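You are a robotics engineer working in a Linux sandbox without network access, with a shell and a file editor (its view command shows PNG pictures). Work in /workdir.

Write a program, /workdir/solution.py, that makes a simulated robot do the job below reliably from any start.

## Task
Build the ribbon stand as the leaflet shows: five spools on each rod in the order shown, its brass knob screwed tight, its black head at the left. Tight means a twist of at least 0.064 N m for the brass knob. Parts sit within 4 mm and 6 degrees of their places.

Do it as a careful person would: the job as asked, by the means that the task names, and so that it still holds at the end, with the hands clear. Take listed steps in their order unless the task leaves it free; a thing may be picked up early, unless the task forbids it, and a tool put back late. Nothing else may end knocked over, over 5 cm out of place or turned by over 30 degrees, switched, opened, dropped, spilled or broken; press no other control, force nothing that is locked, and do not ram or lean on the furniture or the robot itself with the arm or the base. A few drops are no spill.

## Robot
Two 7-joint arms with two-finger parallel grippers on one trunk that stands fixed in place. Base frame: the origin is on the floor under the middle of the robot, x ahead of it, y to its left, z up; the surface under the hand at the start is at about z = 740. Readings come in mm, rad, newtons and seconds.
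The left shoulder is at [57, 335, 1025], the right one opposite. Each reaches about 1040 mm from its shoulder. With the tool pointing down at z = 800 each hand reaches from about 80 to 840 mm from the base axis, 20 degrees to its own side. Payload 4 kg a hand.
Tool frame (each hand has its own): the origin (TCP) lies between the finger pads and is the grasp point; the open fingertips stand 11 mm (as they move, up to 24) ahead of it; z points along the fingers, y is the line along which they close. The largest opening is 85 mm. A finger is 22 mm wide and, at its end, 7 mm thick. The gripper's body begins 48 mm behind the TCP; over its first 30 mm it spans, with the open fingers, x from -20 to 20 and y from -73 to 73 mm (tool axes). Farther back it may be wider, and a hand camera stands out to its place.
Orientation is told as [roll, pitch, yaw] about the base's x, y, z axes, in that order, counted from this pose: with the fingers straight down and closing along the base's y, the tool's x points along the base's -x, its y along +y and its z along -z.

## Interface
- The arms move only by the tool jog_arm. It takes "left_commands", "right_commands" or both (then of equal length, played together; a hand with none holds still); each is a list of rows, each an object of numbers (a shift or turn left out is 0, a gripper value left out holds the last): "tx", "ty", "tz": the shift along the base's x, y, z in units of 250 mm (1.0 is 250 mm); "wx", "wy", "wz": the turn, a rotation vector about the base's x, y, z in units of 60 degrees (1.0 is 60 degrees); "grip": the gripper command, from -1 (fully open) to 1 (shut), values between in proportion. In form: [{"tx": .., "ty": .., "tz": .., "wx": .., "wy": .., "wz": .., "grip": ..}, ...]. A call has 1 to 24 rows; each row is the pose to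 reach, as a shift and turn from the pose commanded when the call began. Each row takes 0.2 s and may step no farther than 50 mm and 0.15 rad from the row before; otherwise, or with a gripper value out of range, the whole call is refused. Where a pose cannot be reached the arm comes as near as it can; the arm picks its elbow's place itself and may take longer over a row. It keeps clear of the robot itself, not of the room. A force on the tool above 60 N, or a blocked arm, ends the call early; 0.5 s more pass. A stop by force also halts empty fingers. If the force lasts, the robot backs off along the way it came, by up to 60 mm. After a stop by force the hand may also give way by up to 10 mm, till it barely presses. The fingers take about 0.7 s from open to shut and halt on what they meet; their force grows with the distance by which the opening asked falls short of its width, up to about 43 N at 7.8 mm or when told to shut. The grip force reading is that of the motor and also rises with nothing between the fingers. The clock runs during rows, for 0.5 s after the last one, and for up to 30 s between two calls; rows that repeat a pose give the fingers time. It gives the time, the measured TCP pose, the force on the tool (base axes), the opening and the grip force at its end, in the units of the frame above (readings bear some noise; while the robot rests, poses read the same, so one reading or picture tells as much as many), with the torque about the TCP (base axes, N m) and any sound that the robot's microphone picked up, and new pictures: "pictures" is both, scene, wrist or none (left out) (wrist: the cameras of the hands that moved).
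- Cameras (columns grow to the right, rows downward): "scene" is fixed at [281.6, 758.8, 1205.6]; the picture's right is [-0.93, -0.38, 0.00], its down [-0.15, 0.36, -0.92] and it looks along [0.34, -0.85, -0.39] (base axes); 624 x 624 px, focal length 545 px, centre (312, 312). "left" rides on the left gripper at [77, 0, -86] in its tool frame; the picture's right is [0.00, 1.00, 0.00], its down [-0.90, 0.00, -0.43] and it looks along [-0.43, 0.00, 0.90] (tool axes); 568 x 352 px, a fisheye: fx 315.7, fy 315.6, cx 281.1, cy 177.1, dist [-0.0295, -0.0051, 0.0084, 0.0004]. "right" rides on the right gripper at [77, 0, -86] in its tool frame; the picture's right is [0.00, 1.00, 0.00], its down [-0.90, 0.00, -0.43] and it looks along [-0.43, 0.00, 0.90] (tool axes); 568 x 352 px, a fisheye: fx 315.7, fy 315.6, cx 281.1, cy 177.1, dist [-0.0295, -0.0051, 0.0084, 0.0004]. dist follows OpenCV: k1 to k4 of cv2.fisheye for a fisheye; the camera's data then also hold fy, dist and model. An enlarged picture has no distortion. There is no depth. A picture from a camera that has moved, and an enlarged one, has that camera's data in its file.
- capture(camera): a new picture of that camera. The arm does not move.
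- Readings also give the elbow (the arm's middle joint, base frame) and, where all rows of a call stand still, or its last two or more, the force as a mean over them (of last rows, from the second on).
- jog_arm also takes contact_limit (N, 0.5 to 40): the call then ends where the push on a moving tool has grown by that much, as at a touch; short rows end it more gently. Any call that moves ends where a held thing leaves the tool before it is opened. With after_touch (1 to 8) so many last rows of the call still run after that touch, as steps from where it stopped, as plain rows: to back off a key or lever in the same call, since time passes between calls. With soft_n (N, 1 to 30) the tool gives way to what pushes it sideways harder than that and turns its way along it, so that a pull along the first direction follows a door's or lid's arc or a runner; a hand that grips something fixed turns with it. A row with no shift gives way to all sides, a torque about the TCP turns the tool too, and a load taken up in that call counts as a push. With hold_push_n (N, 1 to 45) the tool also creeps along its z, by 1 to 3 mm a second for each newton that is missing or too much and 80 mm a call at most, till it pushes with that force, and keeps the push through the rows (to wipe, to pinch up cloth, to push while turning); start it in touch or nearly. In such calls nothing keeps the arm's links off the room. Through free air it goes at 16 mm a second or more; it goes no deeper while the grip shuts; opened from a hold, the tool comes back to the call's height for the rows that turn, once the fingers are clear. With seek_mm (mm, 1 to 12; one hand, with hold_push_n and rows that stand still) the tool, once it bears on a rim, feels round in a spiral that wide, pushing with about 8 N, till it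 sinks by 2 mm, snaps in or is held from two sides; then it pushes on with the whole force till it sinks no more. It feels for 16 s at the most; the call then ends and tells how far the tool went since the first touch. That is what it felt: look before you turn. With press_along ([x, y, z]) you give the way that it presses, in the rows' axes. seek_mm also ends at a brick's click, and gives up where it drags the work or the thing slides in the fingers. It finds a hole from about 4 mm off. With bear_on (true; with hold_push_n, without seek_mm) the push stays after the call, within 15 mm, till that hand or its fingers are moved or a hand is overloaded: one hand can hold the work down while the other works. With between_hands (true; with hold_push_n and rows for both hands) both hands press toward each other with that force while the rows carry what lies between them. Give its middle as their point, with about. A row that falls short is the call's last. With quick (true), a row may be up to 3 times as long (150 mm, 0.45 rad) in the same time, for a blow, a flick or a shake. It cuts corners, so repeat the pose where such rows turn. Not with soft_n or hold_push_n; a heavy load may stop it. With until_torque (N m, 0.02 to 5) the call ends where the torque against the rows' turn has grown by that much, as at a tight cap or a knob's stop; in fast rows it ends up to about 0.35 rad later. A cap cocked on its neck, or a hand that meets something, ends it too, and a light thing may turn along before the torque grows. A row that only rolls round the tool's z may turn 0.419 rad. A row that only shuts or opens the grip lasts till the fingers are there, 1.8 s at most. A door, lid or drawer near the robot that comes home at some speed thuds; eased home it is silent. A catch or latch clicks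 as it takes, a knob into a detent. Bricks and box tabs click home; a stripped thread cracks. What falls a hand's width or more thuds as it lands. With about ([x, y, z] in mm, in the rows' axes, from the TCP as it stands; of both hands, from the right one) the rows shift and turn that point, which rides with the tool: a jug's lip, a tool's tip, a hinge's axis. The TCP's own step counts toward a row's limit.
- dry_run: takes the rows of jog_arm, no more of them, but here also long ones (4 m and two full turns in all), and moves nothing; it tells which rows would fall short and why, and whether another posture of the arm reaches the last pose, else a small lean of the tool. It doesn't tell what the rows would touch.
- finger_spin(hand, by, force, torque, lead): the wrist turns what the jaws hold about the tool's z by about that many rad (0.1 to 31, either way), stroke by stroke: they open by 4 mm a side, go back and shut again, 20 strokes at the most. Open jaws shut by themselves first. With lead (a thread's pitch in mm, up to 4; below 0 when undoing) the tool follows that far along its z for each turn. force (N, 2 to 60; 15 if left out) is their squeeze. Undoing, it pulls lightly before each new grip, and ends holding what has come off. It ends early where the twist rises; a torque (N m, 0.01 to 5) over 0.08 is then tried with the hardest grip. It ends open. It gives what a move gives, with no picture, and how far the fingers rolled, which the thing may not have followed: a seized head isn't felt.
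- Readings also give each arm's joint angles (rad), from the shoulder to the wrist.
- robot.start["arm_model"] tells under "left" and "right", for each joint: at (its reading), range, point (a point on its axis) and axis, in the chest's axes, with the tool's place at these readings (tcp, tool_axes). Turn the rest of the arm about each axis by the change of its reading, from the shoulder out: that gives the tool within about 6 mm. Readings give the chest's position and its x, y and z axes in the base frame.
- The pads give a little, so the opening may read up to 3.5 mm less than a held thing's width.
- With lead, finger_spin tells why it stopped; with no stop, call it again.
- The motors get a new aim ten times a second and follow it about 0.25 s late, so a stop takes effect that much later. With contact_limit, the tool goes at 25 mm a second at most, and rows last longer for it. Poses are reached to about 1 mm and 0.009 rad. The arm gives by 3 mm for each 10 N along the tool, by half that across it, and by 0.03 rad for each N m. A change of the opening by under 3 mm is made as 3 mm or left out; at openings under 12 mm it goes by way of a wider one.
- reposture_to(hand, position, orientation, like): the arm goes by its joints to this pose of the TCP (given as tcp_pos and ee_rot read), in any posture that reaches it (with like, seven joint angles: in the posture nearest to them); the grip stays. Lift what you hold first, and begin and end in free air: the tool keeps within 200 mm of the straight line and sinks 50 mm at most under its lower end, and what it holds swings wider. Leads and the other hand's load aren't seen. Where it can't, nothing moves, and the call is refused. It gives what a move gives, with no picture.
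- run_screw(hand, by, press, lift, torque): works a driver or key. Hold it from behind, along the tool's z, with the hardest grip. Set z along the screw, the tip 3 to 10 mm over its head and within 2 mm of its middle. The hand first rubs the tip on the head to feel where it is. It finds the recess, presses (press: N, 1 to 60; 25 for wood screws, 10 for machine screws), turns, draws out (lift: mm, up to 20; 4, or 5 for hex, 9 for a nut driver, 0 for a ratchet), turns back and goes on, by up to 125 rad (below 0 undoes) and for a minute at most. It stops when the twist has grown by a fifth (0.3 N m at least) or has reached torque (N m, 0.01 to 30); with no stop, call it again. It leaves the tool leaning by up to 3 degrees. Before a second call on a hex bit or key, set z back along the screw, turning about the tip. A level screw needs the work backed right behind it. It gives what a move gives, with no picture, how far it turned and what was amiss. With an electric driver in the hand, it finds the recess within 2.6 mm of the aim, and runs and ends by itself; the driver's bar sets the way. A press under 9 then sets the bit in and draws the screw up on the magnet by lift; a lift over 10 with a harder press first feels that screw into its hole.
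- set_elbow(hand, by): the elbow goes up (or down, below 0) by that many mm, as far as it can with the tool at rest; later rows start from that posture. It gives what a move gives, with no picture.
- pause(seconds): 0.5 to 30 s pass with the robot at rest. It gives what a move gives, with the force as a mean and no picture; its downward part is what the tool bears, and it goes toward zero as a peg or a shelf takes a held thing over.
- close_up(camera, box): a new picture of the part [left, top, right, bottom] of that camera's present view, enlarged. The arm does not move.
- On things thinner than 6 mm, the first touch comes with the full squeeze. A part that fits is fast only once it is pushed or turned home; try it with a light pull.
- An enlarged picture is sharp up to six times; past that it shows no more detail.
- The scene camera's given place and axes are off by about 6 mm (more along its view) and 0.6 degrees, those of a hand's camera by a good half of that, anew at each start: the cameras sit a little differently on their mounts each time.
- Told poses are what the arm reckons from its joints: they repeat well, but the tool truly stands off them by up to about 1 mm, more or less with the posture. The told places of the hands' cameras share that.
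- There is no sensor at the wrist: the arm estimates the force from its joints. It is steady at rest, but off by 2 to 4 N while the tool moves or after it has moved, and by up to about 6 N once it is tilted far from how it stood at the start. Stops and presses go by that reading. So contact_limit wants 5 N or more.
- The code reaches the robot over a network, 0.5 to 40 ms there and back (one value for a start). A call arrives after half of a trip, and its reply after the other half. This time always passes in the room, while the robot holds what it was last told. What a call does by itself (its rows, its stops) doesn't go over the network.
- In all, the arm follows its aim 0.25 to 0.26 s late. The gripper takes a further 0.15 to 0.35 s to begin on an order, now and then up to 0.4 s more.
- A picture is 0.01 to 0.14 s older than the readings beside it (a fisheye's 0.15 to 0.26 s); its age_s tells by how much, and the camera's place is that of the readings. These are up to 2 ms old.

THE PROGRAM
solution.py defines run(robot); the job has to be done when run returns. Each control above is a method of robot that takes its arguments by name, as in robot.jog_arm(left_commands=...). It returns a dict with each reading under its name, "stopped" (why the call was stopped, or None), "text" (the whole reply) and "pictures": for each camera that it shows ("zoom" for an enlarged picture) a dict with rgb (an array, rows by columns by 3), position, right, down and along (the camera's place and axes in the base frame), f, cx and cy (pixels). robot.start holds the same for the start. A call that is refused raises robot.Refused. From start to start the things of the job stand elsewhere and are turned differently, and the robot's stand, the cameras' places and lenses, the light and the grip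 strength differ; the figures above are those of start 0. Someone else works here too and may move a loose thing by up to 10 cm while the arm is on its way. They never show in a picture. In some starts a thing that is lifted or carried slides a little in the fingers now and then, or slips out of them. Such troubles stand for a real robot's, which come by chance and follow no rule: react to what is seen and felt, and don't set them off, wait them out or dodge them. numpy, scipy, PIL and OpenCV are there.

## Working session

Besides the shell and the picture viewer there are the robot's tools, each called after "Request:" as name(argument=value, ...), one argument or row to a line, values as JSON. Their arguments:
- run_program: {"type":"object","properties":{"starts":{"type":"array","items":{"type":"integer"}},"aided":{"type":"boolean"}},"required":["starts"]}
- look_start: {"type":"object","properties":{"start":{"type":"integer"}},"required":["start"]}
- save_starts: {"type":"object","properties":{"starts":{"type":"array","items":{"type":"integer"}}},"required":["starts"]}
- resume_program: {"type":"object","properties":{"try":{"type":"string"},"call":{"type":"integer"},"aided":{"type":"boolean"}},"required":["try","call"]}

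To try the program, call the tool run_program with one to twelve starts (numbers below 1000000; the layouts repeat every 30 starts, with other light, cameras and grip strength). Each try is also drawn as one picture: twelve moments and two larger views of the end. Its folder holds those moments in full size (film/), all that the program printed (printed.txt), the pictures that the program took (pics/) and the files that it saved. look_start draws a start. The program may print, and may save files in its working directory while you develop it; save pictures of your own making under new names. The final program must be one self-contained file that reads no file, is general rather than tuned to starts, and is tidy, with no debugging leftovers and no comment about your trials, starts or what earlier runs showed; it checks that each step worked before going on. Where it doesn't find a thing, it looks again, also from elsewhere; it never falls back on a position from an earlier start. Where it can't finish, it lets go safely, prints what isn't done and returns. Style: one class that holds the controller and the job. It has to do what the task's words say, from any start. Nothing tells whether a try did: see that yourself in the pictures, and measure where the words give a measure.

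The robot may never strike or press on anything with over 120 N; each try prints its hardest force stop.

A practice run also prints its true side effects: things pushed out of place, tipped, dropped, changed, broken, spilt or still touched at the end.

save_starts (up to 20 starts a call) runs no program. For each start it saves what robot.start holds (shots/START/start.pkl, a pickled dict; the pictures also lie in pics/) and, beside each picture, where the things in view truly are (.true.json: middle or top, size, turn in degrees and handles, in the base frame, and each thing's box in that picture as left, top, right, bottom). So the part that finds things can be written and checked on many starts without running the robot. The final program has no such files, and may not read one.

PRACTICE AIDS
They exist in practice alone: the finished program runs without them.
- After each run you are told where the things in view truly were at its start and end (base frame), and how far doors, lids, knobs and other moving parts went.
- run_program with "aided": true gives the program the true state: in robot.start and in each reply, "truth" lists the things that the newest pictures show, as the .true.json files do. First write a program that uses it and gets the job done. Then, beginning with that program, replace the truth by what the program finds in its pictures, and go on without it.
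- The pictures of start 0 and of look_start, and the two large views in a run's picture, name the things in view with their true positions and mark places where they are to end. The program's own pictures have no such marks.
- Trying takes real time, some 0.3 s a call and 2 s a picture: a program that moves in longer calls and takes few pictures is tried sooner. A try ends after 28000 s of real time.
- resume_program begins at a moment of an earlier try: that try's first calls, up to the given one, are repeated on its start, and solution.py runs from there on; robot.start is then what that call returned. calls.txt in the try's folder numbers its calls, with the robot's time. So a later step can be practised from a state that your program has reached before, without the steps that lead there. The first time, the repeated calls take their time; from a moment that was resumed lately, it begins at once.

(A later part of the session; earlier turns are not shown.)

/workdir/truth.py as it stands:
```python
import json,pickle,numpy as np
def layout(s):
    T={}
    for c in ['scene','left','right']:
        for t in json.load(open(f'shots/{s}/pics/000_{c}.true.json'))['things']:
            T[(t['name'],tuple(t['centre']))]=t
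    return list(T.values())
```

```bash
cd /workdir && cat src/10_eyes.py src/12_find.py
```

```text
    # ---- Cameras

    def view(self, hand):
        """A hand camera's newest picture, with the fingers in front of it and its colours relative to the mat."""
        picture = self.reading["pictures"][hand]
        told = pose(picture["position"])
        told[:3, :3] = np.transpose([picture["right"], picture["down"], picture["along"]])
        view = SimpleNamespace(hand=hand, told=told, lens=picture, rgb=picture["rgb"].astype(np.float32),
                               tool=self.tool(hand), fingers=placed(self.tool(hand), hand_solids(self.opening(hand))[5:]))
        view.blind = np.zeros(view.rgb.shape[:2], np.uint8)
        for T, half, _ in view.fingers:
            corners = apply(T, grid(*[(-h - 1, h + 1) for h in half]))
            cv2.fillConvexPoly(view.blind, cv2.convexHull(self.project(view, corners).astype(np.int32)), 1)
        seen = self.sample(view, grid(np.arange(350, 850, 8), np.arange(-560, 520, 8), TABLE))
        seen = seen[np.isfinite(seen[:, 0])]
        if hand in self.mat:
            seen = seen[np.abs(unit(seen) - unit(self.mat[hand])).max(1) < 0.03]
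        mat = np.median(seen, axis=0) if len(seen) > 20 else self.mat.get(hand, np.full(3, 170.0))
        self.mat.setdefault(hand, mat)
        view.rgb /= mat.astype(np.float32)
        return view

    def camera(self, view):
        return view.told @ self.mount[view.hand]

    def project(self, view, points):
        T, lens = self.camera(view), view.lens
        v = (points - T[:3, 3]) @ T[:3, :3]
        r = np.maximum(length(v[..., :2]), 1e-6)
        angle = np.minimum(np.arctan2(r, v[..., 2]), 1.4)
        spread = angle * np.polyval([*lens["dist"][::-1], 1], angle ** 2)
        return v[..., :2] * (spread / r)[..., None] * (lens["f"], lens["fy"]) + (lens["cx"] - 0.5, lens["cy"] - 0.5)

    @staticmethod
    def in_frame(view, pixels):
        return ((pixels > 2) & (pixels < np.array(view.blind.shape[::-1]) - 3)).all(-1)

    def sample(self, view, points):
        """The colours seen toward these points, NaN where the picture doesn't show them."""
        pixels = self.project(view, points)
        seen = self.in_frame(view, pixels)
        seen[seen] = view.blind[tuple(np.rint(pixels[seen]).astype(int).T[::-1])] == 0
        colours = np.full(points.shape, np.nan, np.float32)
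        colours[seen] = self.colours(view, pixels[seen])
        return colours

    @staticmethod
    def colours(view, pixels):
        at = np.moveaxis(pixels[..., ::-1], -1, 0)
        return np.stack([map_coordinates(view.rgb[..., c], at, order=1, mode="nearest") for c in range(3)], -1)

    # ---- Fitting a part's edges to pictures

    def visible_edges(self, view, form, T, others):
        """Points and tangents, in the part's frame, of the outlines and markings that this view shows."""
        eye = apply(inverse(T), self.camera(view)[:3, 3])
        first, second = np.einsum("nij,nj->in", form.edges[:, 2:], unit(eye - form.edges[:, 0]))
        marking = (form.edges[:, 2] == form.edges[:, 3]).all(1)
        shows = np.where(marking, first > 0.2, (first * second < 0) | (np.minimum(first, second) > 0.35))
        centre, axis, radius = form.flanks[:, 0], form.flanks[:, 1], length(form.flanks[:, 2])[:, None]
        aside = unit(np.cross(axis, eye - centre))
        away = np.cross(aside, axis)
        sine = np.minimum(radius / ((eye - centre) * away).sum(1, keepdims=True), 1)
        edges = np.concatenate([form.edges[shows, :2]] + [
            np.stack([centre + radius * (sine * away + s * np.sqrt(1 - sine ** 2) * aside), axis], 1) for s in (-1, 1)])
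        sight = unit(eye - edges[:, 0])
        keep = (np.abs((edges[:, 1] * sight).sum(1)) < 0.985) & self.in_frame(view, self.project(view, apply(T, edges[:, 0])))
        edges, sight = edges[keep], sight[keep]
        steps = np.minimum(np.r_[2:40:2, 40:260:4], length(eye - edges[:, 0])[:, None] - 25)
        rays = edges[:, None, 0] + sight[:, None] * steps[..., None]
        keep = gap(form.solids, rays, 2.0).min(1) > -0.5
        keep &= gap(list(others) + view.fingers * bool(form.solids), apply(T, rays), 2.0).min(1) > 0.5
        return edges[keep]

    def combs(self, models, T, steps, reach):
        """For each edge sample: the contrast on a line across it, how each step moves it there, its pixels per mm."""
        contrast, slope, scale = [], [], []
        for view, model in models:
            points = model[:, 0]
            pixels = self.project(view, apply(T, points))
            along = unit(self.project(view, apply(T, points + 0.1 * model[:, 1])) - pixels)
            normal = along[:, ::-1] * (1, -1)
            comb = pixels[:, None] + np.arange(-reach - 0.75, reach + 0.8, 0.5)[:, None] * normal[:, None]
            colours = sum(self.colours(view, comb + s * along[:, None]) for s in (-0.6, 0.6)) / 2
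            contrast.append(length(colours[:, 3:] - colours[:, :-3]))
            slope.append(np.transpose([((self.project(view, apply(T @ pose(*np.split(0.01 * step, 2)), points))
                                         - pixels) * normal).sum(1) * 100 for step in steps]))
            scale.append(view.lens["f"] / length(apply(T, points) - view.told[:3, 3]))
        return np.concatenate(contrast), np.concatenate(slope), np.concatenate(scale)

    @staticmethod
    def best_shift(contrast, slope, span):
        """Coarse search, over the three freedoms that show most, for the shift that meets the strongest edges."""
        moves = np.abs(slope).mean(0) * span
        tries = np.zeros((1, slope.shape[1]))
        for k in np.argsort(-moves)[:3]:
            count = int(min(moves[k] * 1.5, 7))
            values = span * np.arange(-count, count + 1) / max(count, 1)
            tries = (tries[:, None] + values[:, None] * np.eye(slope.shape[1])[k]).reshape(-1, slope.shape[1])
        wide = 2 * int(moves.max() / 7) + 1
        contrast = cv2.blur(cv2.dilate(np.minimum(contrast, 0.35), np.ones((1, wide), np.uint8)), (3, 1))
        at = np.rint(2 * tries @ slope.T).astype(int) + contrast.shape[1] // 2
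        inside = np.clip(at, 0, contrast.shape[1] - 1)
        met = contrast[np.arange(len(slope)), inside] * (at == inside)
        return tries[np.argmax(met.mean(1) * (1 - 0.03 * (tries ** 2).sum(1)))]

    def fit(self, views, form, T, slack, others=()):
        """Moves a shape till its edges lie on those of the pictures.

        slack tells how far off the pose may be, in mm and rad along and about the part's own axes. Returns
        the pose and the share of its visible edges that were found, or None if too few are in view.
        """
        steps = np.diag(slack)[np.flatnonzero(slack)]
        start, x = T, np.zeros(len(steps))
        for stage, (span, reach) in enumerate(((1, 40), (0.25, 12), (0, 3), (0, 2), (0, 2))):
            if stage in (0, 2):
                models = [(view, self.visible_edges(view, form, T, others)) for view in views]
                models = [(view, model) for view, model in models if len(model) > 10]
            if not models:
                return start, None
            contrast, slope, scale = self.combs(models, T, steps, reach)
            if span:
                x = x + self.best_shift(contrast, slope, span)
            else:
                peak = contrast[:, 1:-1].argmax(1) + 1
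                before, top, after = (contrast[np.arange(len(peak)), peak + k] for k in (-1, 0, 1))
                found = (top >= before) & (top >= after) & (top > 0.07)
                miss = peak / 2 - reach + 0.25 * (before - after) / np.minimum(before - 2 * top + after, -1e-6) * found
                allowed, change = np.maximum(1 if len(views) == 1 else 1.4, 0.5 * scale), 0 * x
                for width in (2.0, 1.0, 0.6, 0.6):
                    weight = found * np.minimum(top / 0.2, 1) / (1 + ((miss - slope @ change) / allowed / width) ** 2) ** 2
                    weighted = slope.T * weight / allowed ** 2
                    change = np.linalg.solve(weighted @ slope + np.eye(len(x)), weighted @ miss - x)
                x = x + change
            T = start @ pose(*np.split(x @ steps, 2))
        return T, np.mean(found & (np.abs(miss - slope @ change) < allowed))

    # ---- Finding the parts

    def candidates(self, views, lie, area, count):
        """The poses in this area (x range, y range) that best meet the marks of a part that lies so."""
        rest, has_yaw, least, marks = lie
        cell = 3.0 if has_yaw else 2.0
        half = int(max(length(points[:, :2]).max() for _, _, points in marks) / cell) + 2
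        xs, ys = (np.arange(low - half * cell, high + half * cell, cell) for low, high in area)
        layers = {}
        for z in {z for _, _, points in marks for z in points[:, 2]}:
            colours = np.array([self.sample(view, grid(xs, ys, TABLE + z)) for view in views])
            seen = np.isfinite(colours[..., 0])
            for name in {name for name, _, points in marks if z in points[:, 2]}:
                shown = trait(name, colours)
                fused = (np.where(seen, shown, 1).min(0) if name == "solid wood"
                         else np.nansum(shown, axis=0) / np.maximum(seen.sum(0), 1))
                fused = np.where(seen.any(0), fused, 1.0 if name == "light" else 0.3)
                layers[name, z] = fused.reshape(len(xs), len(ys)).astype(np.float32)
        yaws = np.radians(np.arange(0, 360, 5)) if has_yaw else [0.0]
        scores = np.zeros((len(yaws), len(xs), len(ys)), np.float32)
        for score, yaw in zip(scores, yaws):
            kernels = {key: np.zeros((2 * half + 1, 2 * half + 1), np.float32) for key in layers}
            for name, weight, points in marks:
                cells = np.rint(apply(yawed(0, 0, 0, yaw), points)[:, :2] / cell).astype(int) + half
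                for (i, j), z in zip(cells, points[:, 2]):
                    kernels[name, z][i, j] += weight / len(points)
            score += sum(cv2.filter2D(layers[key], -1, kernels[key]) for key in layers)
        best = np.pad(scores.max(0)[half:-half, half:-half], half)
        found = []
        while len(found) < count and best.max() > least:
            i, j = np.unravel_index(best.argmax(), best.shape)
            found.append(yawed(xs[i], ys[j], TABLE, yaws[scores[:, i, j].argmax()]) @ rest)
            cv2.circle(best, (int(j), int(i)), int(24 / cell), 0, -1)
        return found

    def ribbon(self, views, T):
        """The name of the colour that a spool's upper face shows, or None if it doesn't look like a spool."""
        names, shades = list(RIBBONS), np.array(list(RIBBONS.values()))
        ring, rims = (np.concatenate([self.sample(view, apply(T, rings(radii, 22))) for view in views])
                      for radii in ([14, 18], [8.4, 24]))
        ring, rims = ring[np.isfinite(ring[:, 0])], rims[np.isfinite(rims[:, 0])]
        if min(len(ring), len(rims)) < 10:
            return None
        ring, rims = np.median(ring, axis=0), np.median(rims, axis=0)
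        if rims.min() < 0.75 or rims.min() < 0.72 * rims.max():
            return None
        misses = 3 * length(unit(shades) - unit(ring)) + 0.5 * np.abs(shades.mean(1) / 1.3 - ring.mean() / rims.mean())
        return names[misses.argmin()]

    def calibrate(self, views):
        """Finds how the hand cameras sit on their mounts: from spools and slots in several views, and the fingers."""
        sights, marks, far, near = [], [], [], []
        for view in views:
            for T in self.candidates([view], LIES["spool"][0], BENCH, 12):
                T, share = self.fit([view], SHAPES["spool"], T, (3, 3, 0, 0, 0, 0))
                if share and share > 0.7 and self.ribbon([view], T):
                    sights.append((view, apply(T, 22 * UP), 22))
        for T in self.candidates(views, LIES["base"][0], BENCH, 1):
            for view in views:
                seen, share = self.fit([view], SHAPES["base"], T, (8, 8, 4, 0, 0, 0.06))
                slots = apply(seen, [(x, y, 0) for x, y, _ in SLOTS])
                if share and share > 0.6:
                    sights += [(view, slot, 18) for slot in slots[np.isfinite(self.sample(view, slots)[:, 0])]]
        for view, point, height in sights:
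            same = [k for k, mark in enumerate(marks) if length(mark - point) < 20]
            if not same:
                marks.append(np.r_[point[:2], TABLE + height])
            far.append((view, same[0] if same else len(marks) - 1, self.project(view, point)))
        marks = np.reshape(marks, (-1, 3))

        def misses(x):
            self.mount = {hand: pose(3 * v[:3], 0.006 * v[3:]) for hand, v in zip(SIDE, np.split(x[:12], 2))}
            points = marks + np.c_[x[12:].reshape(-1, 2), np.zeros(len(marks))]
            return np.concatenate([x[:12]] + [2 * (self.project(view, points[k]) - pixel) for view, k, pixel in far]
                                  + [2 * (self.project(view, pads) - pixels).ravel() for view, pads, pixels in near])

        x = least_squares(misses, np.zeros(12 + 2 * len(marks)), loss="soft_l1").x
        misses(x)
        pads = grid([0], [-43, 43], [-20, 8])
        for view in views:
            T, share = self.fit([view], SHAPES["fingers"], view.tool, (3, 3, 3, 0, 0, 0))
            if share and share > 0.85:
                near.append((view, apply(view.tool, pads), self.project(view, apply(T, pads))))
        misses(least_squares(misses, x, loss="soft_l1").x)

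    def detect(self, views, things, area=BENCH):
        """Gives each of these missing things the pose at which the views show it best, if they do."""
        for kind, lies in LIES.items():
            missing = [thing for thing in things if thing.kind == kind and thing.T is None]
            finds = []
            for lie in lies if missing else ():
                for T in self.candidates(views, lie, area, 6 + 10 * (kind in ("spool", "knob"))):
                    name = self.ribbon(views, T) if kind == "spool" else kind
                    for thing in [thing for thing in missing if thing.name == name][:1]:
                        fitted, share = self.fit(views, shape_of(thing), T, (6, 6, 0, 0, 0, 0.1 * lie[1]))
                        if share and share > 0.45:
                            finds.append((share, name, fitted))
            for _, name, T in sorted(finds, key=lambda find: -find[0]):
                thing = next((thing for thing in missing if thing.name == name and thing.T is None), None)
                taken = [t for t in self.things if t.T is not None and t.kind != "groove"]
                if thing and all(gap(placed(t.T, shape_of(t).solids), apply(T, 10 * UP)[None])[0] > 5 for t in taken):
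                    thing.T = T
```

```bash
cd /workdir && cat src/15_arms.py src/20_plan.py
```

```text
    # ---- Moving the arms

    def follow(self, ways, opening=None, look=False, **options):
        """Leads each hand through its poses, and tells whether that went without a stop."""
        rows = max(map(len, ways.values())) + 2 * look
        ways = {hand: way + way[-1:] * (rows - len(way)) for hand, way in ways.items()}
        for first in range(0, rows, 24):
            commands = {hand + "_commands": self.rows(self.tool(hand), way[first:first + 24], opening)
                        for hand, way in ways.items()}
            self.obey(self.robot.jog_arm, pictures="wrist" if look and first + 24 >= rows else "none",
                      **commands, **options)
            ends = [(self.tool(hand), way[:first + 24][-1]) for hand, way in ways.items()]
            if self.reading["stopped"] or any(apart(*end) > 12 or length(turn_between(*end)) > 0.05 for end in ends):
                return False
        return True

    @staticmethod
    def rows(start, way, opening):
        rows, last = [], np.zeros(3)
        for T in way:
            turn = turn_between(start, T)
            last = min((turn, turn - 2 * np.pi * unit(turn)), key=lambda v: length(v - last))
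            values = np.r_[(T - start)[:3, 3] / 250, last / np.radians(60)]
            rows.append(dict(zip(("tx", "ty", "tz", "wx", "wy", "wz"), values.tolist())))
            if opening is not None:
                rows[-1]["grip"] = float(np.clip(1 - 2 * opening / 85, -1, 1))
        return rows

    def obey(self, control, **arguments):
        """Calls one of the robot's controls and keeps track of what the hand holds."""
        try:
            self.reading = control(**arguments)
        except self.robot.Refused as refusal:
            raise self.Setback(f"the robot refused a move ({refusal})") from refusal
        if self.held:
            thing = self.held.thing
            thing.T = self.tool(self.hand) @ self.held.T
            if "left the tool" in (self.reading["stopped"] or "") or self.opening(self.hand) < self.held.grip.width - 4:
                self.held = None
                self.lose(thing)
                raise self.Setback(f"the {thing.name} slipped out of the fingers")

    def glide(self, goal, pitch=40.0, **options):
        """The working hand goes straight to a pose. Tells whether it got there."""
        return self.follow({self.hand: straight(self.tool(self.hand), goal, pitch)}, **options)

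    def set_opening(self, opening):
        self.follow({self.hand: [self.tool(self.hand)]}, opening)

    def twist(self, hand):
        """The hand's twist from straight out, counted on past half a turn as its joints are."""
        joints = self.reading[hand + "_joint angles"]
        about = -SIDE[hand] * (joints[4] + joints[6])
        return about + wrap(self.posture(hand, self.tool(hand))[2] - about)

    def way(self, hand, goal, height):
        """Poses that lead straight up or down to a height, across at that height, and on to the goal."""
        start = self.tool(hand)
        (wrist, lean, _), (last_wrist, last_lean, last_twist) = self.posture(hand, start), self.posture(hand, goal)
        first = np.r_[start[:2, 3], height, lean, heading(wrist) + self.twist(hand)]
        last = np.r_[goal[:2, 3], height, last_lean, heading(last_wrist) + last_twist]
        count = int(max(length((last - first)[:2]) / 38, length((last - first)[3:]) / 0.125)) + 2
        corners = [start]
        for v in np.linspace(first, last, count):
            T = pose(v[:3], v[3:6]) @ aimed((0, 0, 0), 0, v[6])
            wrist = self.posture(hand, T)[0]
            out = length(wrist[:2])
            near, far = (np.sqrt(max(reach ** 2 - wrist[2] ** 2, 1)) for reach in (315, 724))
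            T[:2, 3] += wrist[:2] * (np.clip(out, near, far) / out - 1)
            corners.append(T)
        corners.append(goal)
        return [T for A, B in zip(corners, corners[1:]) if apart(A, B) > 1 or length(turn_between(A, B)) > 0.01
                for T in straight(A, B, 45)] + [goal]

    def clear_way(self, goal, opening):
        """The lowest way to the goal that leaves room round the hand and its load; an empty hand stays high."""
        start, solids = self.tool(self.hand), self.solids(self.held and self.held.thing)
        points = hand_skin(round(max(opening or 0, self.opening(self.hand))))
        if self.held:
            points = np.r_[points, apply(self.held.T, skin(shape_of(self.held.thing).solids))]
        wanted = min(18, self.room([start, goal], points, solids) - 1)
        lowest = (min if self.held else max)(start[2, 3], goal[2, 3])
        best = -np.inf, None
        for height in np.arange(lowest, max(lowest, TABLE + 380) + 1, 25):
            way = self.way(self.hand, goal, height)
            dense = [T for A, B in zip([start] + way, way) for T in straight(A, B, 14)]
            room = self.room(dense, points, solids)
            if room >= wanted:
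                return way
            best = max(best, (room, way), key=lambda option: option[0])
        return best[1]

    def travel(self, goal, opening=None, look=False):
        """Brings the working hand to a pose in free air, if need be in a new posture, and returns its view."""
        if not self.follow({self.hand: self.clear_way(goal, opening)}, opening, look):
            self.start_afresh(goal)
            if not self.follow({self.hand: self.clear_way(goal, opening)}, opening, look):
                raise self.Setback(f"the {self.hand} arm doesn't get there")
        return self.view(self.hand) if look else None

    def start_afresh(self, goal):
        """Lifts the hand high over the table and gives the arm its natural posture for the goal."""
        hand, side = self.hand, SIDE[self.hand]
        height = TABLE + 330
        self.follow({hand: self.way(hand, raised(self.tool(hand), height - self.tool(hand)[2, 3]), height)[:6]})
        T = self.way(hand, raised(goal, height - goal[2, 3]), height)[-3]
        wrist, _, twist = self.posture(hand, T)
        angles = Rotation.from_matrix(T[:3, :3] * (-1, 1, -1)).as_euler("xyz")
        self.obey(self.robot.reposture_to, hand=hand, position=T[:3, 3].tolist(), orientation=angles.tolist(),
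                  like=[float(-side * heading(wrist)), 0.5, 0, 1.4, 0, 1.2, float(-side * twist)])

    def park(self):
        self.travel(aimed((400, 520 * SIDE[self.hand], TABLE + 300), 10))

    def use(self, hand):
        if hand != self.hand:
            self.park()
            self.hand = hand

    # ---- Reach and room

    def posture(self, hand, tools):
        """For tool poses: the wrist's place from the shoulder, the tool's lean, and its twist from straight out."""
        along, across = tools[..., :3, 2], tools[..., :3, 0]
        wrist = tools[..., :3, 3] - HAND * along - self.shoulder[hand]
        lean = unit(np.cross(-UP, along)) * np.arccos(np.clip(-along[..., 2], -1, 1))[..., None]
        level = Rotation.from_rotvec(-lean.reshape(-1, 3)).apply(across.reshape(-1, 3)).reshape(across.shape)
        return wrist, lean, wrap(heading(level) - heading(wrist))

    def strain(self, hand, tools):
        """How hard these poses are for the arm with its elbow up: 0 is easy, over 1 is out of reach."""
        wrist, _, twist = self.posture(hand, tools)
        reach, out = length(wrist), unit(wrist)
        cosine = np.clip((FOREARM ** 2 + reach ** 2 - UPPER_ARM ** 2) / (2 * FOREARM * reach), -1, 1)[..., None]
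        forearm = cosine * out + np.sqrt(1 - cosine ** 2) * unit(out * out[..., 2:] - UP)
        bend = np.arccos(np.clip((forearm * tools[..., :3, 2]).sum(-1), -1, 1))
        return np.max([(reach - 560) / 165, (480 - reach) / 170, (bend - 1.3) / 0.6, (0.8 - bend) / 0.9,
                       np.abs(twist) / 2.8, (250 - wrist[..., 0]) / 130], axis=0)

    @staticmethod
    def room(tools, points, solids):
        """The least gap that these points, riding with the tool through these poses, leave to solids and table."""
        points = apply(np.asarray(tools), points).reshape(-1, 3)
        return min(gap(solids, points[points[:, 2] < TABLE + 210]).min(initial=30), 6 * (points[:, 2].min() - TABLE))

    def easiest(self, hand, grip, poses, rise, solids):
        """Of these poses of a part the one that is best held with this grasp, as (cost, pose).

        The hand has to get there, open, along its fingers, and with the part from so far above.
        """
        tools = poses @ grip.tool
        backs = np.stack([drawn_back(tools, d) for d in np.linspace(0, grip.run_in, 4)], 1)
        lifts = np.stack([raised(tools, h) for h in np.linspace(0, rise, int(rise / 25) + 2)], 1)
        strains = self.strain(hand, np.concatenate([backs, lifts], 1)).max(1)
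        best = np.inf, None
        for k in np.argsort(strains):
            if strains[k] > 1 or strains[k] ** 2 >= best[0]:
                break
            room = min(self.room(backs[k], hand_skin(grip.opening), solids),
                       self.room(lifts[k], hand_skin(grip.width), solids))
            cost = strains[k] ** 2 + max(0, 1 - room / 20)
            if room > 4 and cost < best[0]:
                best = cost, poses[k]
        return best

    def plan(self, thing, grips, starts, goals, rise, hands=SIDE):
        """The best hand and grasp to bring a thing from one of its equal poses to one of the goals, or None."""
        solids, best = self.solids(thing), None
        for hand in hands:
            for grip in grips:
                first, start = self.easiest(hand, grip, starts, 40, solids)
                if start is not None:
                    second, goal = self.easiest(hand, grip, goals, rise, solids)
                    cost = first + second + grip.cost + 0.2 * (hand != self.hand)
                    if goal is not None and (best is None or cost < best.cost):
                        best = SimpleNamespace(cost=cost, hand=hand, grip=grip, start=start, goal=goal)
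        return best
```

```bash
cd /workdir && cat src/30_job.py dev.py build.py off.py
```

```text
    # ---- Knowing where things are

    def survey(self):
        """Both hands look the table over from several places. Returns their views."""
        views = []
        for x, tilt, share in ((560, 10, 0.5), (650, 25, 0), (420, 25, 0)):
            ways = {}
            for hand, side in SIDE.items():
                goal = aimed((x, 220 * side, TABLE + 300), tilt, share * self.twist(hand))
                ways[hand] = self.way(hand, goal, max(goal[2, 3], self.tool(hand)[2, 3]))
            if self.follow(ways, 85, look=True):
                views += [self.view(hand) for hand in SIDE]
        for self.hand in SIDE:
            self.park()
        return views

    def look_round(self):
        views = [self.view(hand) for hand in SIDE] + self.survey()
        self.calibrate(views)
        self.detect(views, self.things)
        self.things += [SimpleNamespace(kind="groove", name="groove", T=thing.T, parts=[])
                        for thing in self.things if thing.kind == "panel" and thing.T is not None]

    def lose(self, thing):
        thing.last_seen, thing.T = thing.T, None

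    def confirm(self, thing, view):
        """Corrects a thing's pose from a near view; it counts as lost if it isn't where it was."""
        has_yaw = thing.kind in ("base", "panel")
        T, share = self.fit([view], shape_of(thing), thing.T, (7, 7, 0.7, 0, 0, 0.05 * has_yaw), self.occluders(thing))
        if not share or share < 0.4:
            self.lose(thing)
            raise self.Setback(f"the {thing.name} isn't where it was")
        thing.T = T

    def occluders(self, thing):
        return self.solids(thing)

    def need(self, name):
        """The loose things of this name whose places are known, after a search if there are none."""
        things = [thing for thing in self.things if thing.name == name]
        for thing in things:
            if thing.T is None:
                self.search(thing)
        things = [thing for thing in things if thing.T is not None]
        if not things:
            raise self.Setback(f"no {name} is to be seen")
        return things

    def search(self, thing):
        """Looks for a thing round where it was last seen, and then all over the table."""
        if getattr(thing, "last_seen", None) is not None:
            x, y = thing.last_seen[:2, 3]
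            if abs(y) > 120:
                self.use("left" if y > 0 else "right")
            views = [self.travel(aimed((np.clip(x - 40, 400, 700), y + aside, TABLE + 270), 25), 85, look=True)
                     for aside in (-50, 50)]
            self.detect(views, [thing], ((x - 200, x + 200), (y - 250, y + 250)))
        if thing.T is None:
            self.detect(self.survey(), self.things)

    # ---- Taking and placing

    def take(self, thing, plan):
        """Looks at a thing from close by, grips it and lifts it."""
        grip = plan.grip
        self.use(plan.hand)
        thing.T = plan.start
        view = self.travel(drawn_back(thing.T @ grip.tool, grip.run_in), grip.opening, look=True)
        self.confirm(thing, view)
        tool = thing.T @ grip.tool
        way = straight(self.tool(self.hand), drawn_back(tool, grip.run_in - 10)) + straight(
            drawn_back(tool, grip.run_in - 10), tool, 10)
        if not self.follow({self.hand: way}, contact_limit=10):
            self.back_off(grip)
            raise self.Setback(f"the fingers met something on their way to the {thing.name}")
        self.set_opening(0)
        if abs(self.opening(self.hand) - grip.width) > 3.5:
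            self.back_off(grip)
            self.lose(thing)
            raise self.Setback(f"the fingers missed the {thing.name}")
        self.held = SimpleNamespace(thing=thing, grip=grip, T=inverse(self.tool(self.hand)) @ thing.T)
        self.held.T[1, 3] = inverse(grip.tool)[1, 3]
        if not self.glide(raised(self.tool(self.hand), 40), 15):
            raise self.Setback(f"the {thing.name} doesn't lift")

    def back_off(self, grip, look=False):
        """Opens the fingers and draws them back."""
        self.held = None
        self.set_opening(grip.opening)
        self.glide(drawn_back(self.tool(self.hand), grip.run_in), 20, look=look)
        return self.view(self.hand) if look else None

    def carry(self, T):
        """Brings the held thing to a pose, sees how it sits in the fingers there, and returns the view."""
        view = self.travel(T @ inverse(self.held.T), look=True)
        thing = self.held.thing
        pivot = inverse(view.tool) @ thing.T
        form = shape_of(SimpleNamespace(name="hand", kind="hand", parts=[SimpleNamespace(**{**vars(thing), "T": pivot})]))
        seen, share = self.fit([view], form, view.tool, (6, 0.5, 6, 0, 0.15, 0))
        if not share or share < 0.35:
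            raise self.Setback(f"the {thing.name} doesn't sit in the fingers as it should")
        thing.T = seen @ pivot
        self.held.T = inverse(view.tool) @ thing.T
        return view

    def lower(self, seat, height, force=8):
        """Sets the held thing down on its seat from so far above, and returns how far short of it it stopped."""
        tool = seat @ inverse(self.held.T)
        above = raised(tool, height)
        self.glide(raised(tool, max(height, self.held.thing.T[2, 3] - seat[2, 3])), 25)
        self.glide(above, 10)
        self.follow({self.hand: straight(above, tool, 5)}, contact_limit=force)
        return self.held.thing.T[2, 3] - seat[2, 3]

    def mount_on(self, whole, thing, T):
        self.things = [other for other in self.things if other is not thing]
        thing.T = T
        whole.parts.append(thing)

    # ---- The steps

    def set_panel(self, x):
        base, seat = self.need("base")[0], pose((x, 0, 0))
        plans = [(self.plan(panel, GRASPS["panel"], panel.T[None], (base.T @ seat)[None], 35), panel)
                 for panel in self.need("panel")]
        plans = [option for option in plans if option[0]]
        if not plans:
            raise self.Setback("the slots are out of reach")
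        plan, panel = min(plans, key=lambda option: option[0].cost)
        self.take(panel, plan)
        self.confirm(base, self.carry(raised(plan.goal, 35)))
        if self.lower(base.T @ seat, 19) > 3:
            raise self.Setback("the panel's tabs don't go into their slots")
        self.mount_on(base, panel, seat)
        self.confirm(base, self.back_off(plan.grip, look=True))

    def thread(self, rod, colour):
        spool, seat = self.need(colour)[0], pose((28 + 22 * len(rod.parts)) * UP)
        rise = 164 - seat[2, 3]
        plan = self.plan(spool, GRASPS["spool"], spool.T @ SPINS, raised(rod.T @ seat, 2) @ SPINS, rise)
        if not plan:
            raise self.Setback(f"the {colour} spool can't be brought to the rod")
        self.take(spool, plan)
        self.confirm(rod, self.carry(raised(plan.goal, rise) @ pose((-75, 0, 0))))
        goal = plan.goal.copy()
        goal[:3, 3] = apply(rod.T @ seat, 2 * UP)
        if self.lower(goal, rise - 8) > 6:
            raise self.Setback(f"the {colour} spool doesn't go down the rod")
        self.mount_on(rod, spool, seat)
        self.confirm(rod, self.back_off(plan.grip, look=True))

    def cap(self, rod):
        plans = [(self.plan(knob, GRASPS["knob"], knob.T @ SPINS, rod.T @ pose(149 * UP) @ SPINS, 15), knob)
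                 for knob in self.need("knob")]
        plans = [option for option in plans if option[0]]
        if not plans:
            raise self.Setback("no knob can be brought to the rod")
        plan, knob = min(plans, key=lambda option: option[0].cost)
        self.take(knob, plan)
        self.confirm(rod, self.carry(raised(plan.goal, 15) @ pose((-40, 0, 0))))
        goal = plan.goal.copy()
        goal[:3, 3] = apply(rod.T, 146 * UP)
        self.lower(goal, 10, 5)
        self.mount_on(rod, knob, pose(143 * UP))
        self.held = None
        for stroke in range(10):
            self.stroke(5 if stroke < 8 else 8)
        self.confirm(rod, self.back_off(plan.grip, look=True))

    def stroke(self, press):
        """Presses the knob down, turns it as far as the wrist goes, and takes a new grip."""
        start, turn = self.tool(self.hand), self.twist(self.hand) + 2.6
        lead = turn / (2 * np.pi)
        steps = np.linspace(0, 1, int(turn / 0.24) + 2)
        self.follow({self.hand: [raised(start, -press - s * lead) @ yawed(0, 0, 0, s * turn) for s in steps]})
        self.glide(raised(self.tool(self.hand), press))
        self.set_opening(38)
        start = self.tool(self.hand)
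        self.follow({self.hand: [start @ yawed(0, 0, 0, -a) for a in np.linspace(0, 5.2, 21)[1:]]})
        self.set_opening(0)

    def lay(self, rod, notch):
        base, seat = self.need("base")[0], pose((-85.5, *notch), (0, np.pi / 2, 0))
        plan = self.plan(rod, GRASPS["loaded rod"], rod.T @ SPINS, base.T @ seat @ SPINS, 55)
        if not plan:
            raise self.Setback("the rod can't be brought to its notches")
        seat = inverse(base.T) @ plan.goal
        self.take(rod, plan)
        self.confirm(base, self.carry(raised(plan.goal, 55)))
        if self.lower(raised(base.T @ seat, -1), 45) > 5:
            raise self.Setback("the rod doesn't go into its notches")
        self.mount_on(base, rod, seat)
        self.confirm(base, self.back_off(plan.grip, look=True))

    def build(self):
        self.look_round()
        for x in (-67, 67):
            self.set_panel(x)
        for _, notch, colours in ROWS:
            rod = self.need("rod")[0]
            for colour in colours:
                self.thread(rod, colour)
            self.cap(rod)
            self.lay(rod, notch)
        self.park()


def run(robot):
    RibbonStand(robot).build()
import pickle as _pk, time as _tm, traceback as _tb, json as _js
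class Dev(RibbonStand):
    def __init__(s,robot):
        s.L=open('log.txt','w',buffering=1); s.nv=0; s.calls=0; s.quiet=False; s.t0=_tm.time(); s.depth=0; s.truth=None
        RibbonStand.__init__(s,robot)
    def log(s,*a): print('%4d %6.1f'%(s.calls,s.reading['clock']),*a,file=s.L)
    def obey(s,control,**kw):
        before={h:s.tool(h) for h in SIDE}
        def wrapped(**k):
            r=control(**k); s.calls+=1; s.reading=r
            for h in SIDE:
                rows=k.get(h+'_commands')
                if rows or k.get('hand')==h:
                    e=''
                    if rows:
                        q=rows[-1]; G=pose(before[h][:3,3]+250*np.array([q.get(c,0) for c in('tx','ty','tz')]),np.radians(60)*np.array([q.get(c,0) for c in('wx','wy','wz')]))@pose(-before[h][:3,3])@before[h]
                        e='n%d err %s %s'%(len(rows),np.round((s.tool(h)-G)[:3,3],1),np.round(1e3*turn_between(G,s.tool(h))).astype(int))
                    s.log('   ',h[0],e,'p',np.round(r[h+'_tcp_pos']).astype(int),'q',np.round(r[h+'_joint angles'],1),'ez',round(r[h+'_elbow'][2]),'F',r[h+'_ft_force'],'Tz',r[h+'_wrist_torque'][2],'w',r[h+'_width'],
                      ' | '.join(l for l in r['text'].split('\n') if l.strip() and not l.startswith(('left_','right_','chest','clock','picture','pics')))[:260])
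            if r.get('truth'): s.truth=r['truth']
            return r
        RibbonStand.obey(s,wrapped,**kw)
    def view(s,hand):
        v=RibbonStand.view(s,hand); v.n=s.nv; s.nv+=1; v.truth=s.reading.get('truth')
        p=dict(s.reading['pictures'][hand]); p['rgb']=cv2.imencode('.png',p['rgb'])[1]
        _pk.dump(dict(pic=p,hand=hand,tool=v.tool,w=s.opening(hand),mount=s.mount,mat=s.mat,things=s.things,held=s.held,truth=v.truth,call=s.calls),open('v%03d.pkl'%v.n,'wb'))
        return v
    def fit(s,views,form,T,slack,others=()):
        R,sh=RibbonStand.fit(s,views,form,T,slack,others)
        if not s.quiet:
            d=inverse(T)@R; s.log('  fit v%d'%views[0].n,'edges',len(form.edges),'share',sh and round(sh,2),'d',np.round(d[:3,3],1),np.round(1e3*Rotation.from_matrix(d[:3,:3]).as_rotvec()).astype(int))
            _pk.dump(dict(views=[v.n for v in views],form=form,T0=T,T=R,slack=slack,others=others,share=sh,mount=s.mount),open('f%03d_%d.pkl'%(views[0].n,len(form.edges)),'wb'))
        return R,sh
    def against_truth(s,thing,view):
        if not view.truth or thing.T is None: return
        c=apply(thing.T,dict(base=(0,0,-9),panel=(0,0,53.5),rod=(0,0,76),spool=(0,0,11),knob=(0,0,14))[thing.kind])
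        key=dict(base='stand base',panel='panel',rod='rod',knob='knob').get(thing.kind,thing.name+' ribbon')
        ts=[t for t in view.truth if key in t['name']]
        if ts:
            t=min(ts,key=lambda t:length(c-t['centre'])); s.log('  TRUTH',thing.name,'est-true',np.round(c-t['centre'],1),'yaw',round(np.degrees(heading(thing.T[:3,0])),1),t['yaw'],'tilt',round(np.degrees(np.arccos(min(1,thing.T[2,2]))),1),t.get('tilt'))
    def confirm(s,thing,view,*a,**k):
        r=RibbonStand.confirm(s,thing,view,*a,**k); s.against_truth(thing,view); return r
    def carry(s,*a,**k):
        v=RibbonStand.carry(s,*a,**k); s.against_truth(s.held.thing,v); return v
def _quiet(name):
    def f(s,*a,**k):
        old,s.quiet=s.quiet,True
        try: return getattr(RibbonStand,name)(s,*a,**k)
        finally:
            s.quiet=old
            if name=='detect': s.log('detect',[(t.name,None if t.T is None else np.round(t.T[:3,3]).astype(int).tolist(),None if t.T is None else round(t.T[2,2],1)) for t in a[1]])
            else: s.log('mount',{h:(np.round(M[:3,3],1),np.round(1e3*Rotation.from_matrix(M[:3,:3]).as_rotvec(),1)) for h,M in s.mount.items()})
    setattr(Dev,name,f)
for _n in('calibrate','detect'): _quiet(_n)
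def _traced(name):
    def f(s,*a,**k):
        def d(x):
            if hasattr(x,'kind'): return x.name
            if hasattr(x,'grip') and hasattr(x,'cost'): return '%s cost %.2f tilt %d'%(x.hand,x.cost,round(np.degrees(np.arccos(-x.grip.tool[2,2]))))
            return str(x) if isinstance(x,(str,int,float,tuple)) else '.'
        s.log('>',name,*map(d,a))
        try: r=getattr(RibbonStand,name)(s,*a,**k)
        except RibbonStand.Setback as e:
            if not hasattr(e,'told'): e.told=1; s.log('SETBACK',e); print(s.calls,e)
            raise
        if isinstance(r,(float,bool)): s.log('<',name,round(r,1))
        return r
    if hasattr(RibbonStand,name): setattr(Dev,name,f)
for _n in 'set_panel thread cap lay take lower search start_afresh back_off shift_base shift_rod stand_up put_down tighten recover bring'.split(): _traced(_n)
def run(robot):
    s=Dev(robot)
    try: s.build()
    except Exception as e:
        s.log(_tb.format_exc()); print('EXC',repr(e))
    s.log('END real',round(_tm.time()-s.t0)); print('calls',s.calls,'clock',s.reading['clock'])
import glob,sys
src=''.join(open(f).read() for f in sorted(glob.glob('/workdir/src/*.py')))
open('/workdir/core.py','w').write(src)
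if len(sys.argv)>1:
    open('/workdir/solution.py','w').write(src+''.join('\n\n'+open(f).read() for f in sys.argv[1:] if f!='final'))
import pickle, numpy as np, cv2, subprocess, time
subprocess.run(['python3','/workdir/build.py'])
from core import *
from truth import layout
from mont import mont
np.set_printoptions(precision=2,suppress=True,linewidth=200)
class Off(RibbonStand):
    def __init__(s):
        s._T=pose(); RibbonStand.__init__(s,SimpleNamespace(start={'chest position':[0,0,1025],'chest axes':np.eye(3)}))
    def tool(s,h): return s._T
    def opening(s,h): return s._w
    def mk(s,h,pic,tool,w=85):
        T=pose(tool[0]); T[:3,:3]=tool[1]; s._T=T; s._w=w; s.reading={'pictures':{h:pic}}
        return s.view(h)
    def load(s,f,h):
        p=pickle.load(open(f,'rb')); return s.mk(h,p,p['tool'],p['width'])
def survey(n):
    o=Off(); d=pickle.load(open(f'runs/017_start{n}/survey.pkl','rb'))
    return o,[o.mk(*v) for v in d['V']]
def draw(o,view,items,scale=2,crop=None,blind=False):
    im=np.clip(view.rgb*170,0,255).astype(np.uint8)[...,::-1].copy()
    im=cv2.resize(im,None,fx=scale,fy=scale,interpolation=cv2.INTER_CUBIC)
    if blind:
        for c in cv2.findContours(view.blind,cv2.RETR_LIST,cv2.CHAIN_APPROX_NONE)[0]: cv2.polylines(im,[((c+.5)*scale).astype(np.int32)],True,(0,255,255),1)
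    U=[]
    for form,T,*kw in items:
        m=o.visible_edges(view,SHAPES[form] if isinstance(form,str) else form,T,kw[0] if kw else ())
        for u in o.project(view,apply(T,m[:,0])):
            U.append((u+.5)*scale); cv2.circle(im,tuple(np.rint(((u+.5)*scale-.5)*16).astype(int)),16,(0,0,255),-1,cv2.LINE_AA,4)
    if crop and U:
        U=np.array(U); a=np.maximum(U.min(0)-crop,0).astype(int); b=(U.max(0)+crop).astype(int); im=im[a[1]:b[1],a[0]:b[0]]
    return im
def truthT(t):
    x,y,z=t['centre']; n=t['name']; a=np.radians(t['yaw'])
    if 'base' in n: return 'base',yawed(x,y,758,a)
    if 'panel' in n: return 'panel',yawed(x,y,762,a)
    return ('spool' if 'ribbon' in n else 'rod' if 'rod' in n else 'knob'),yawed(x,y,740,0)
```

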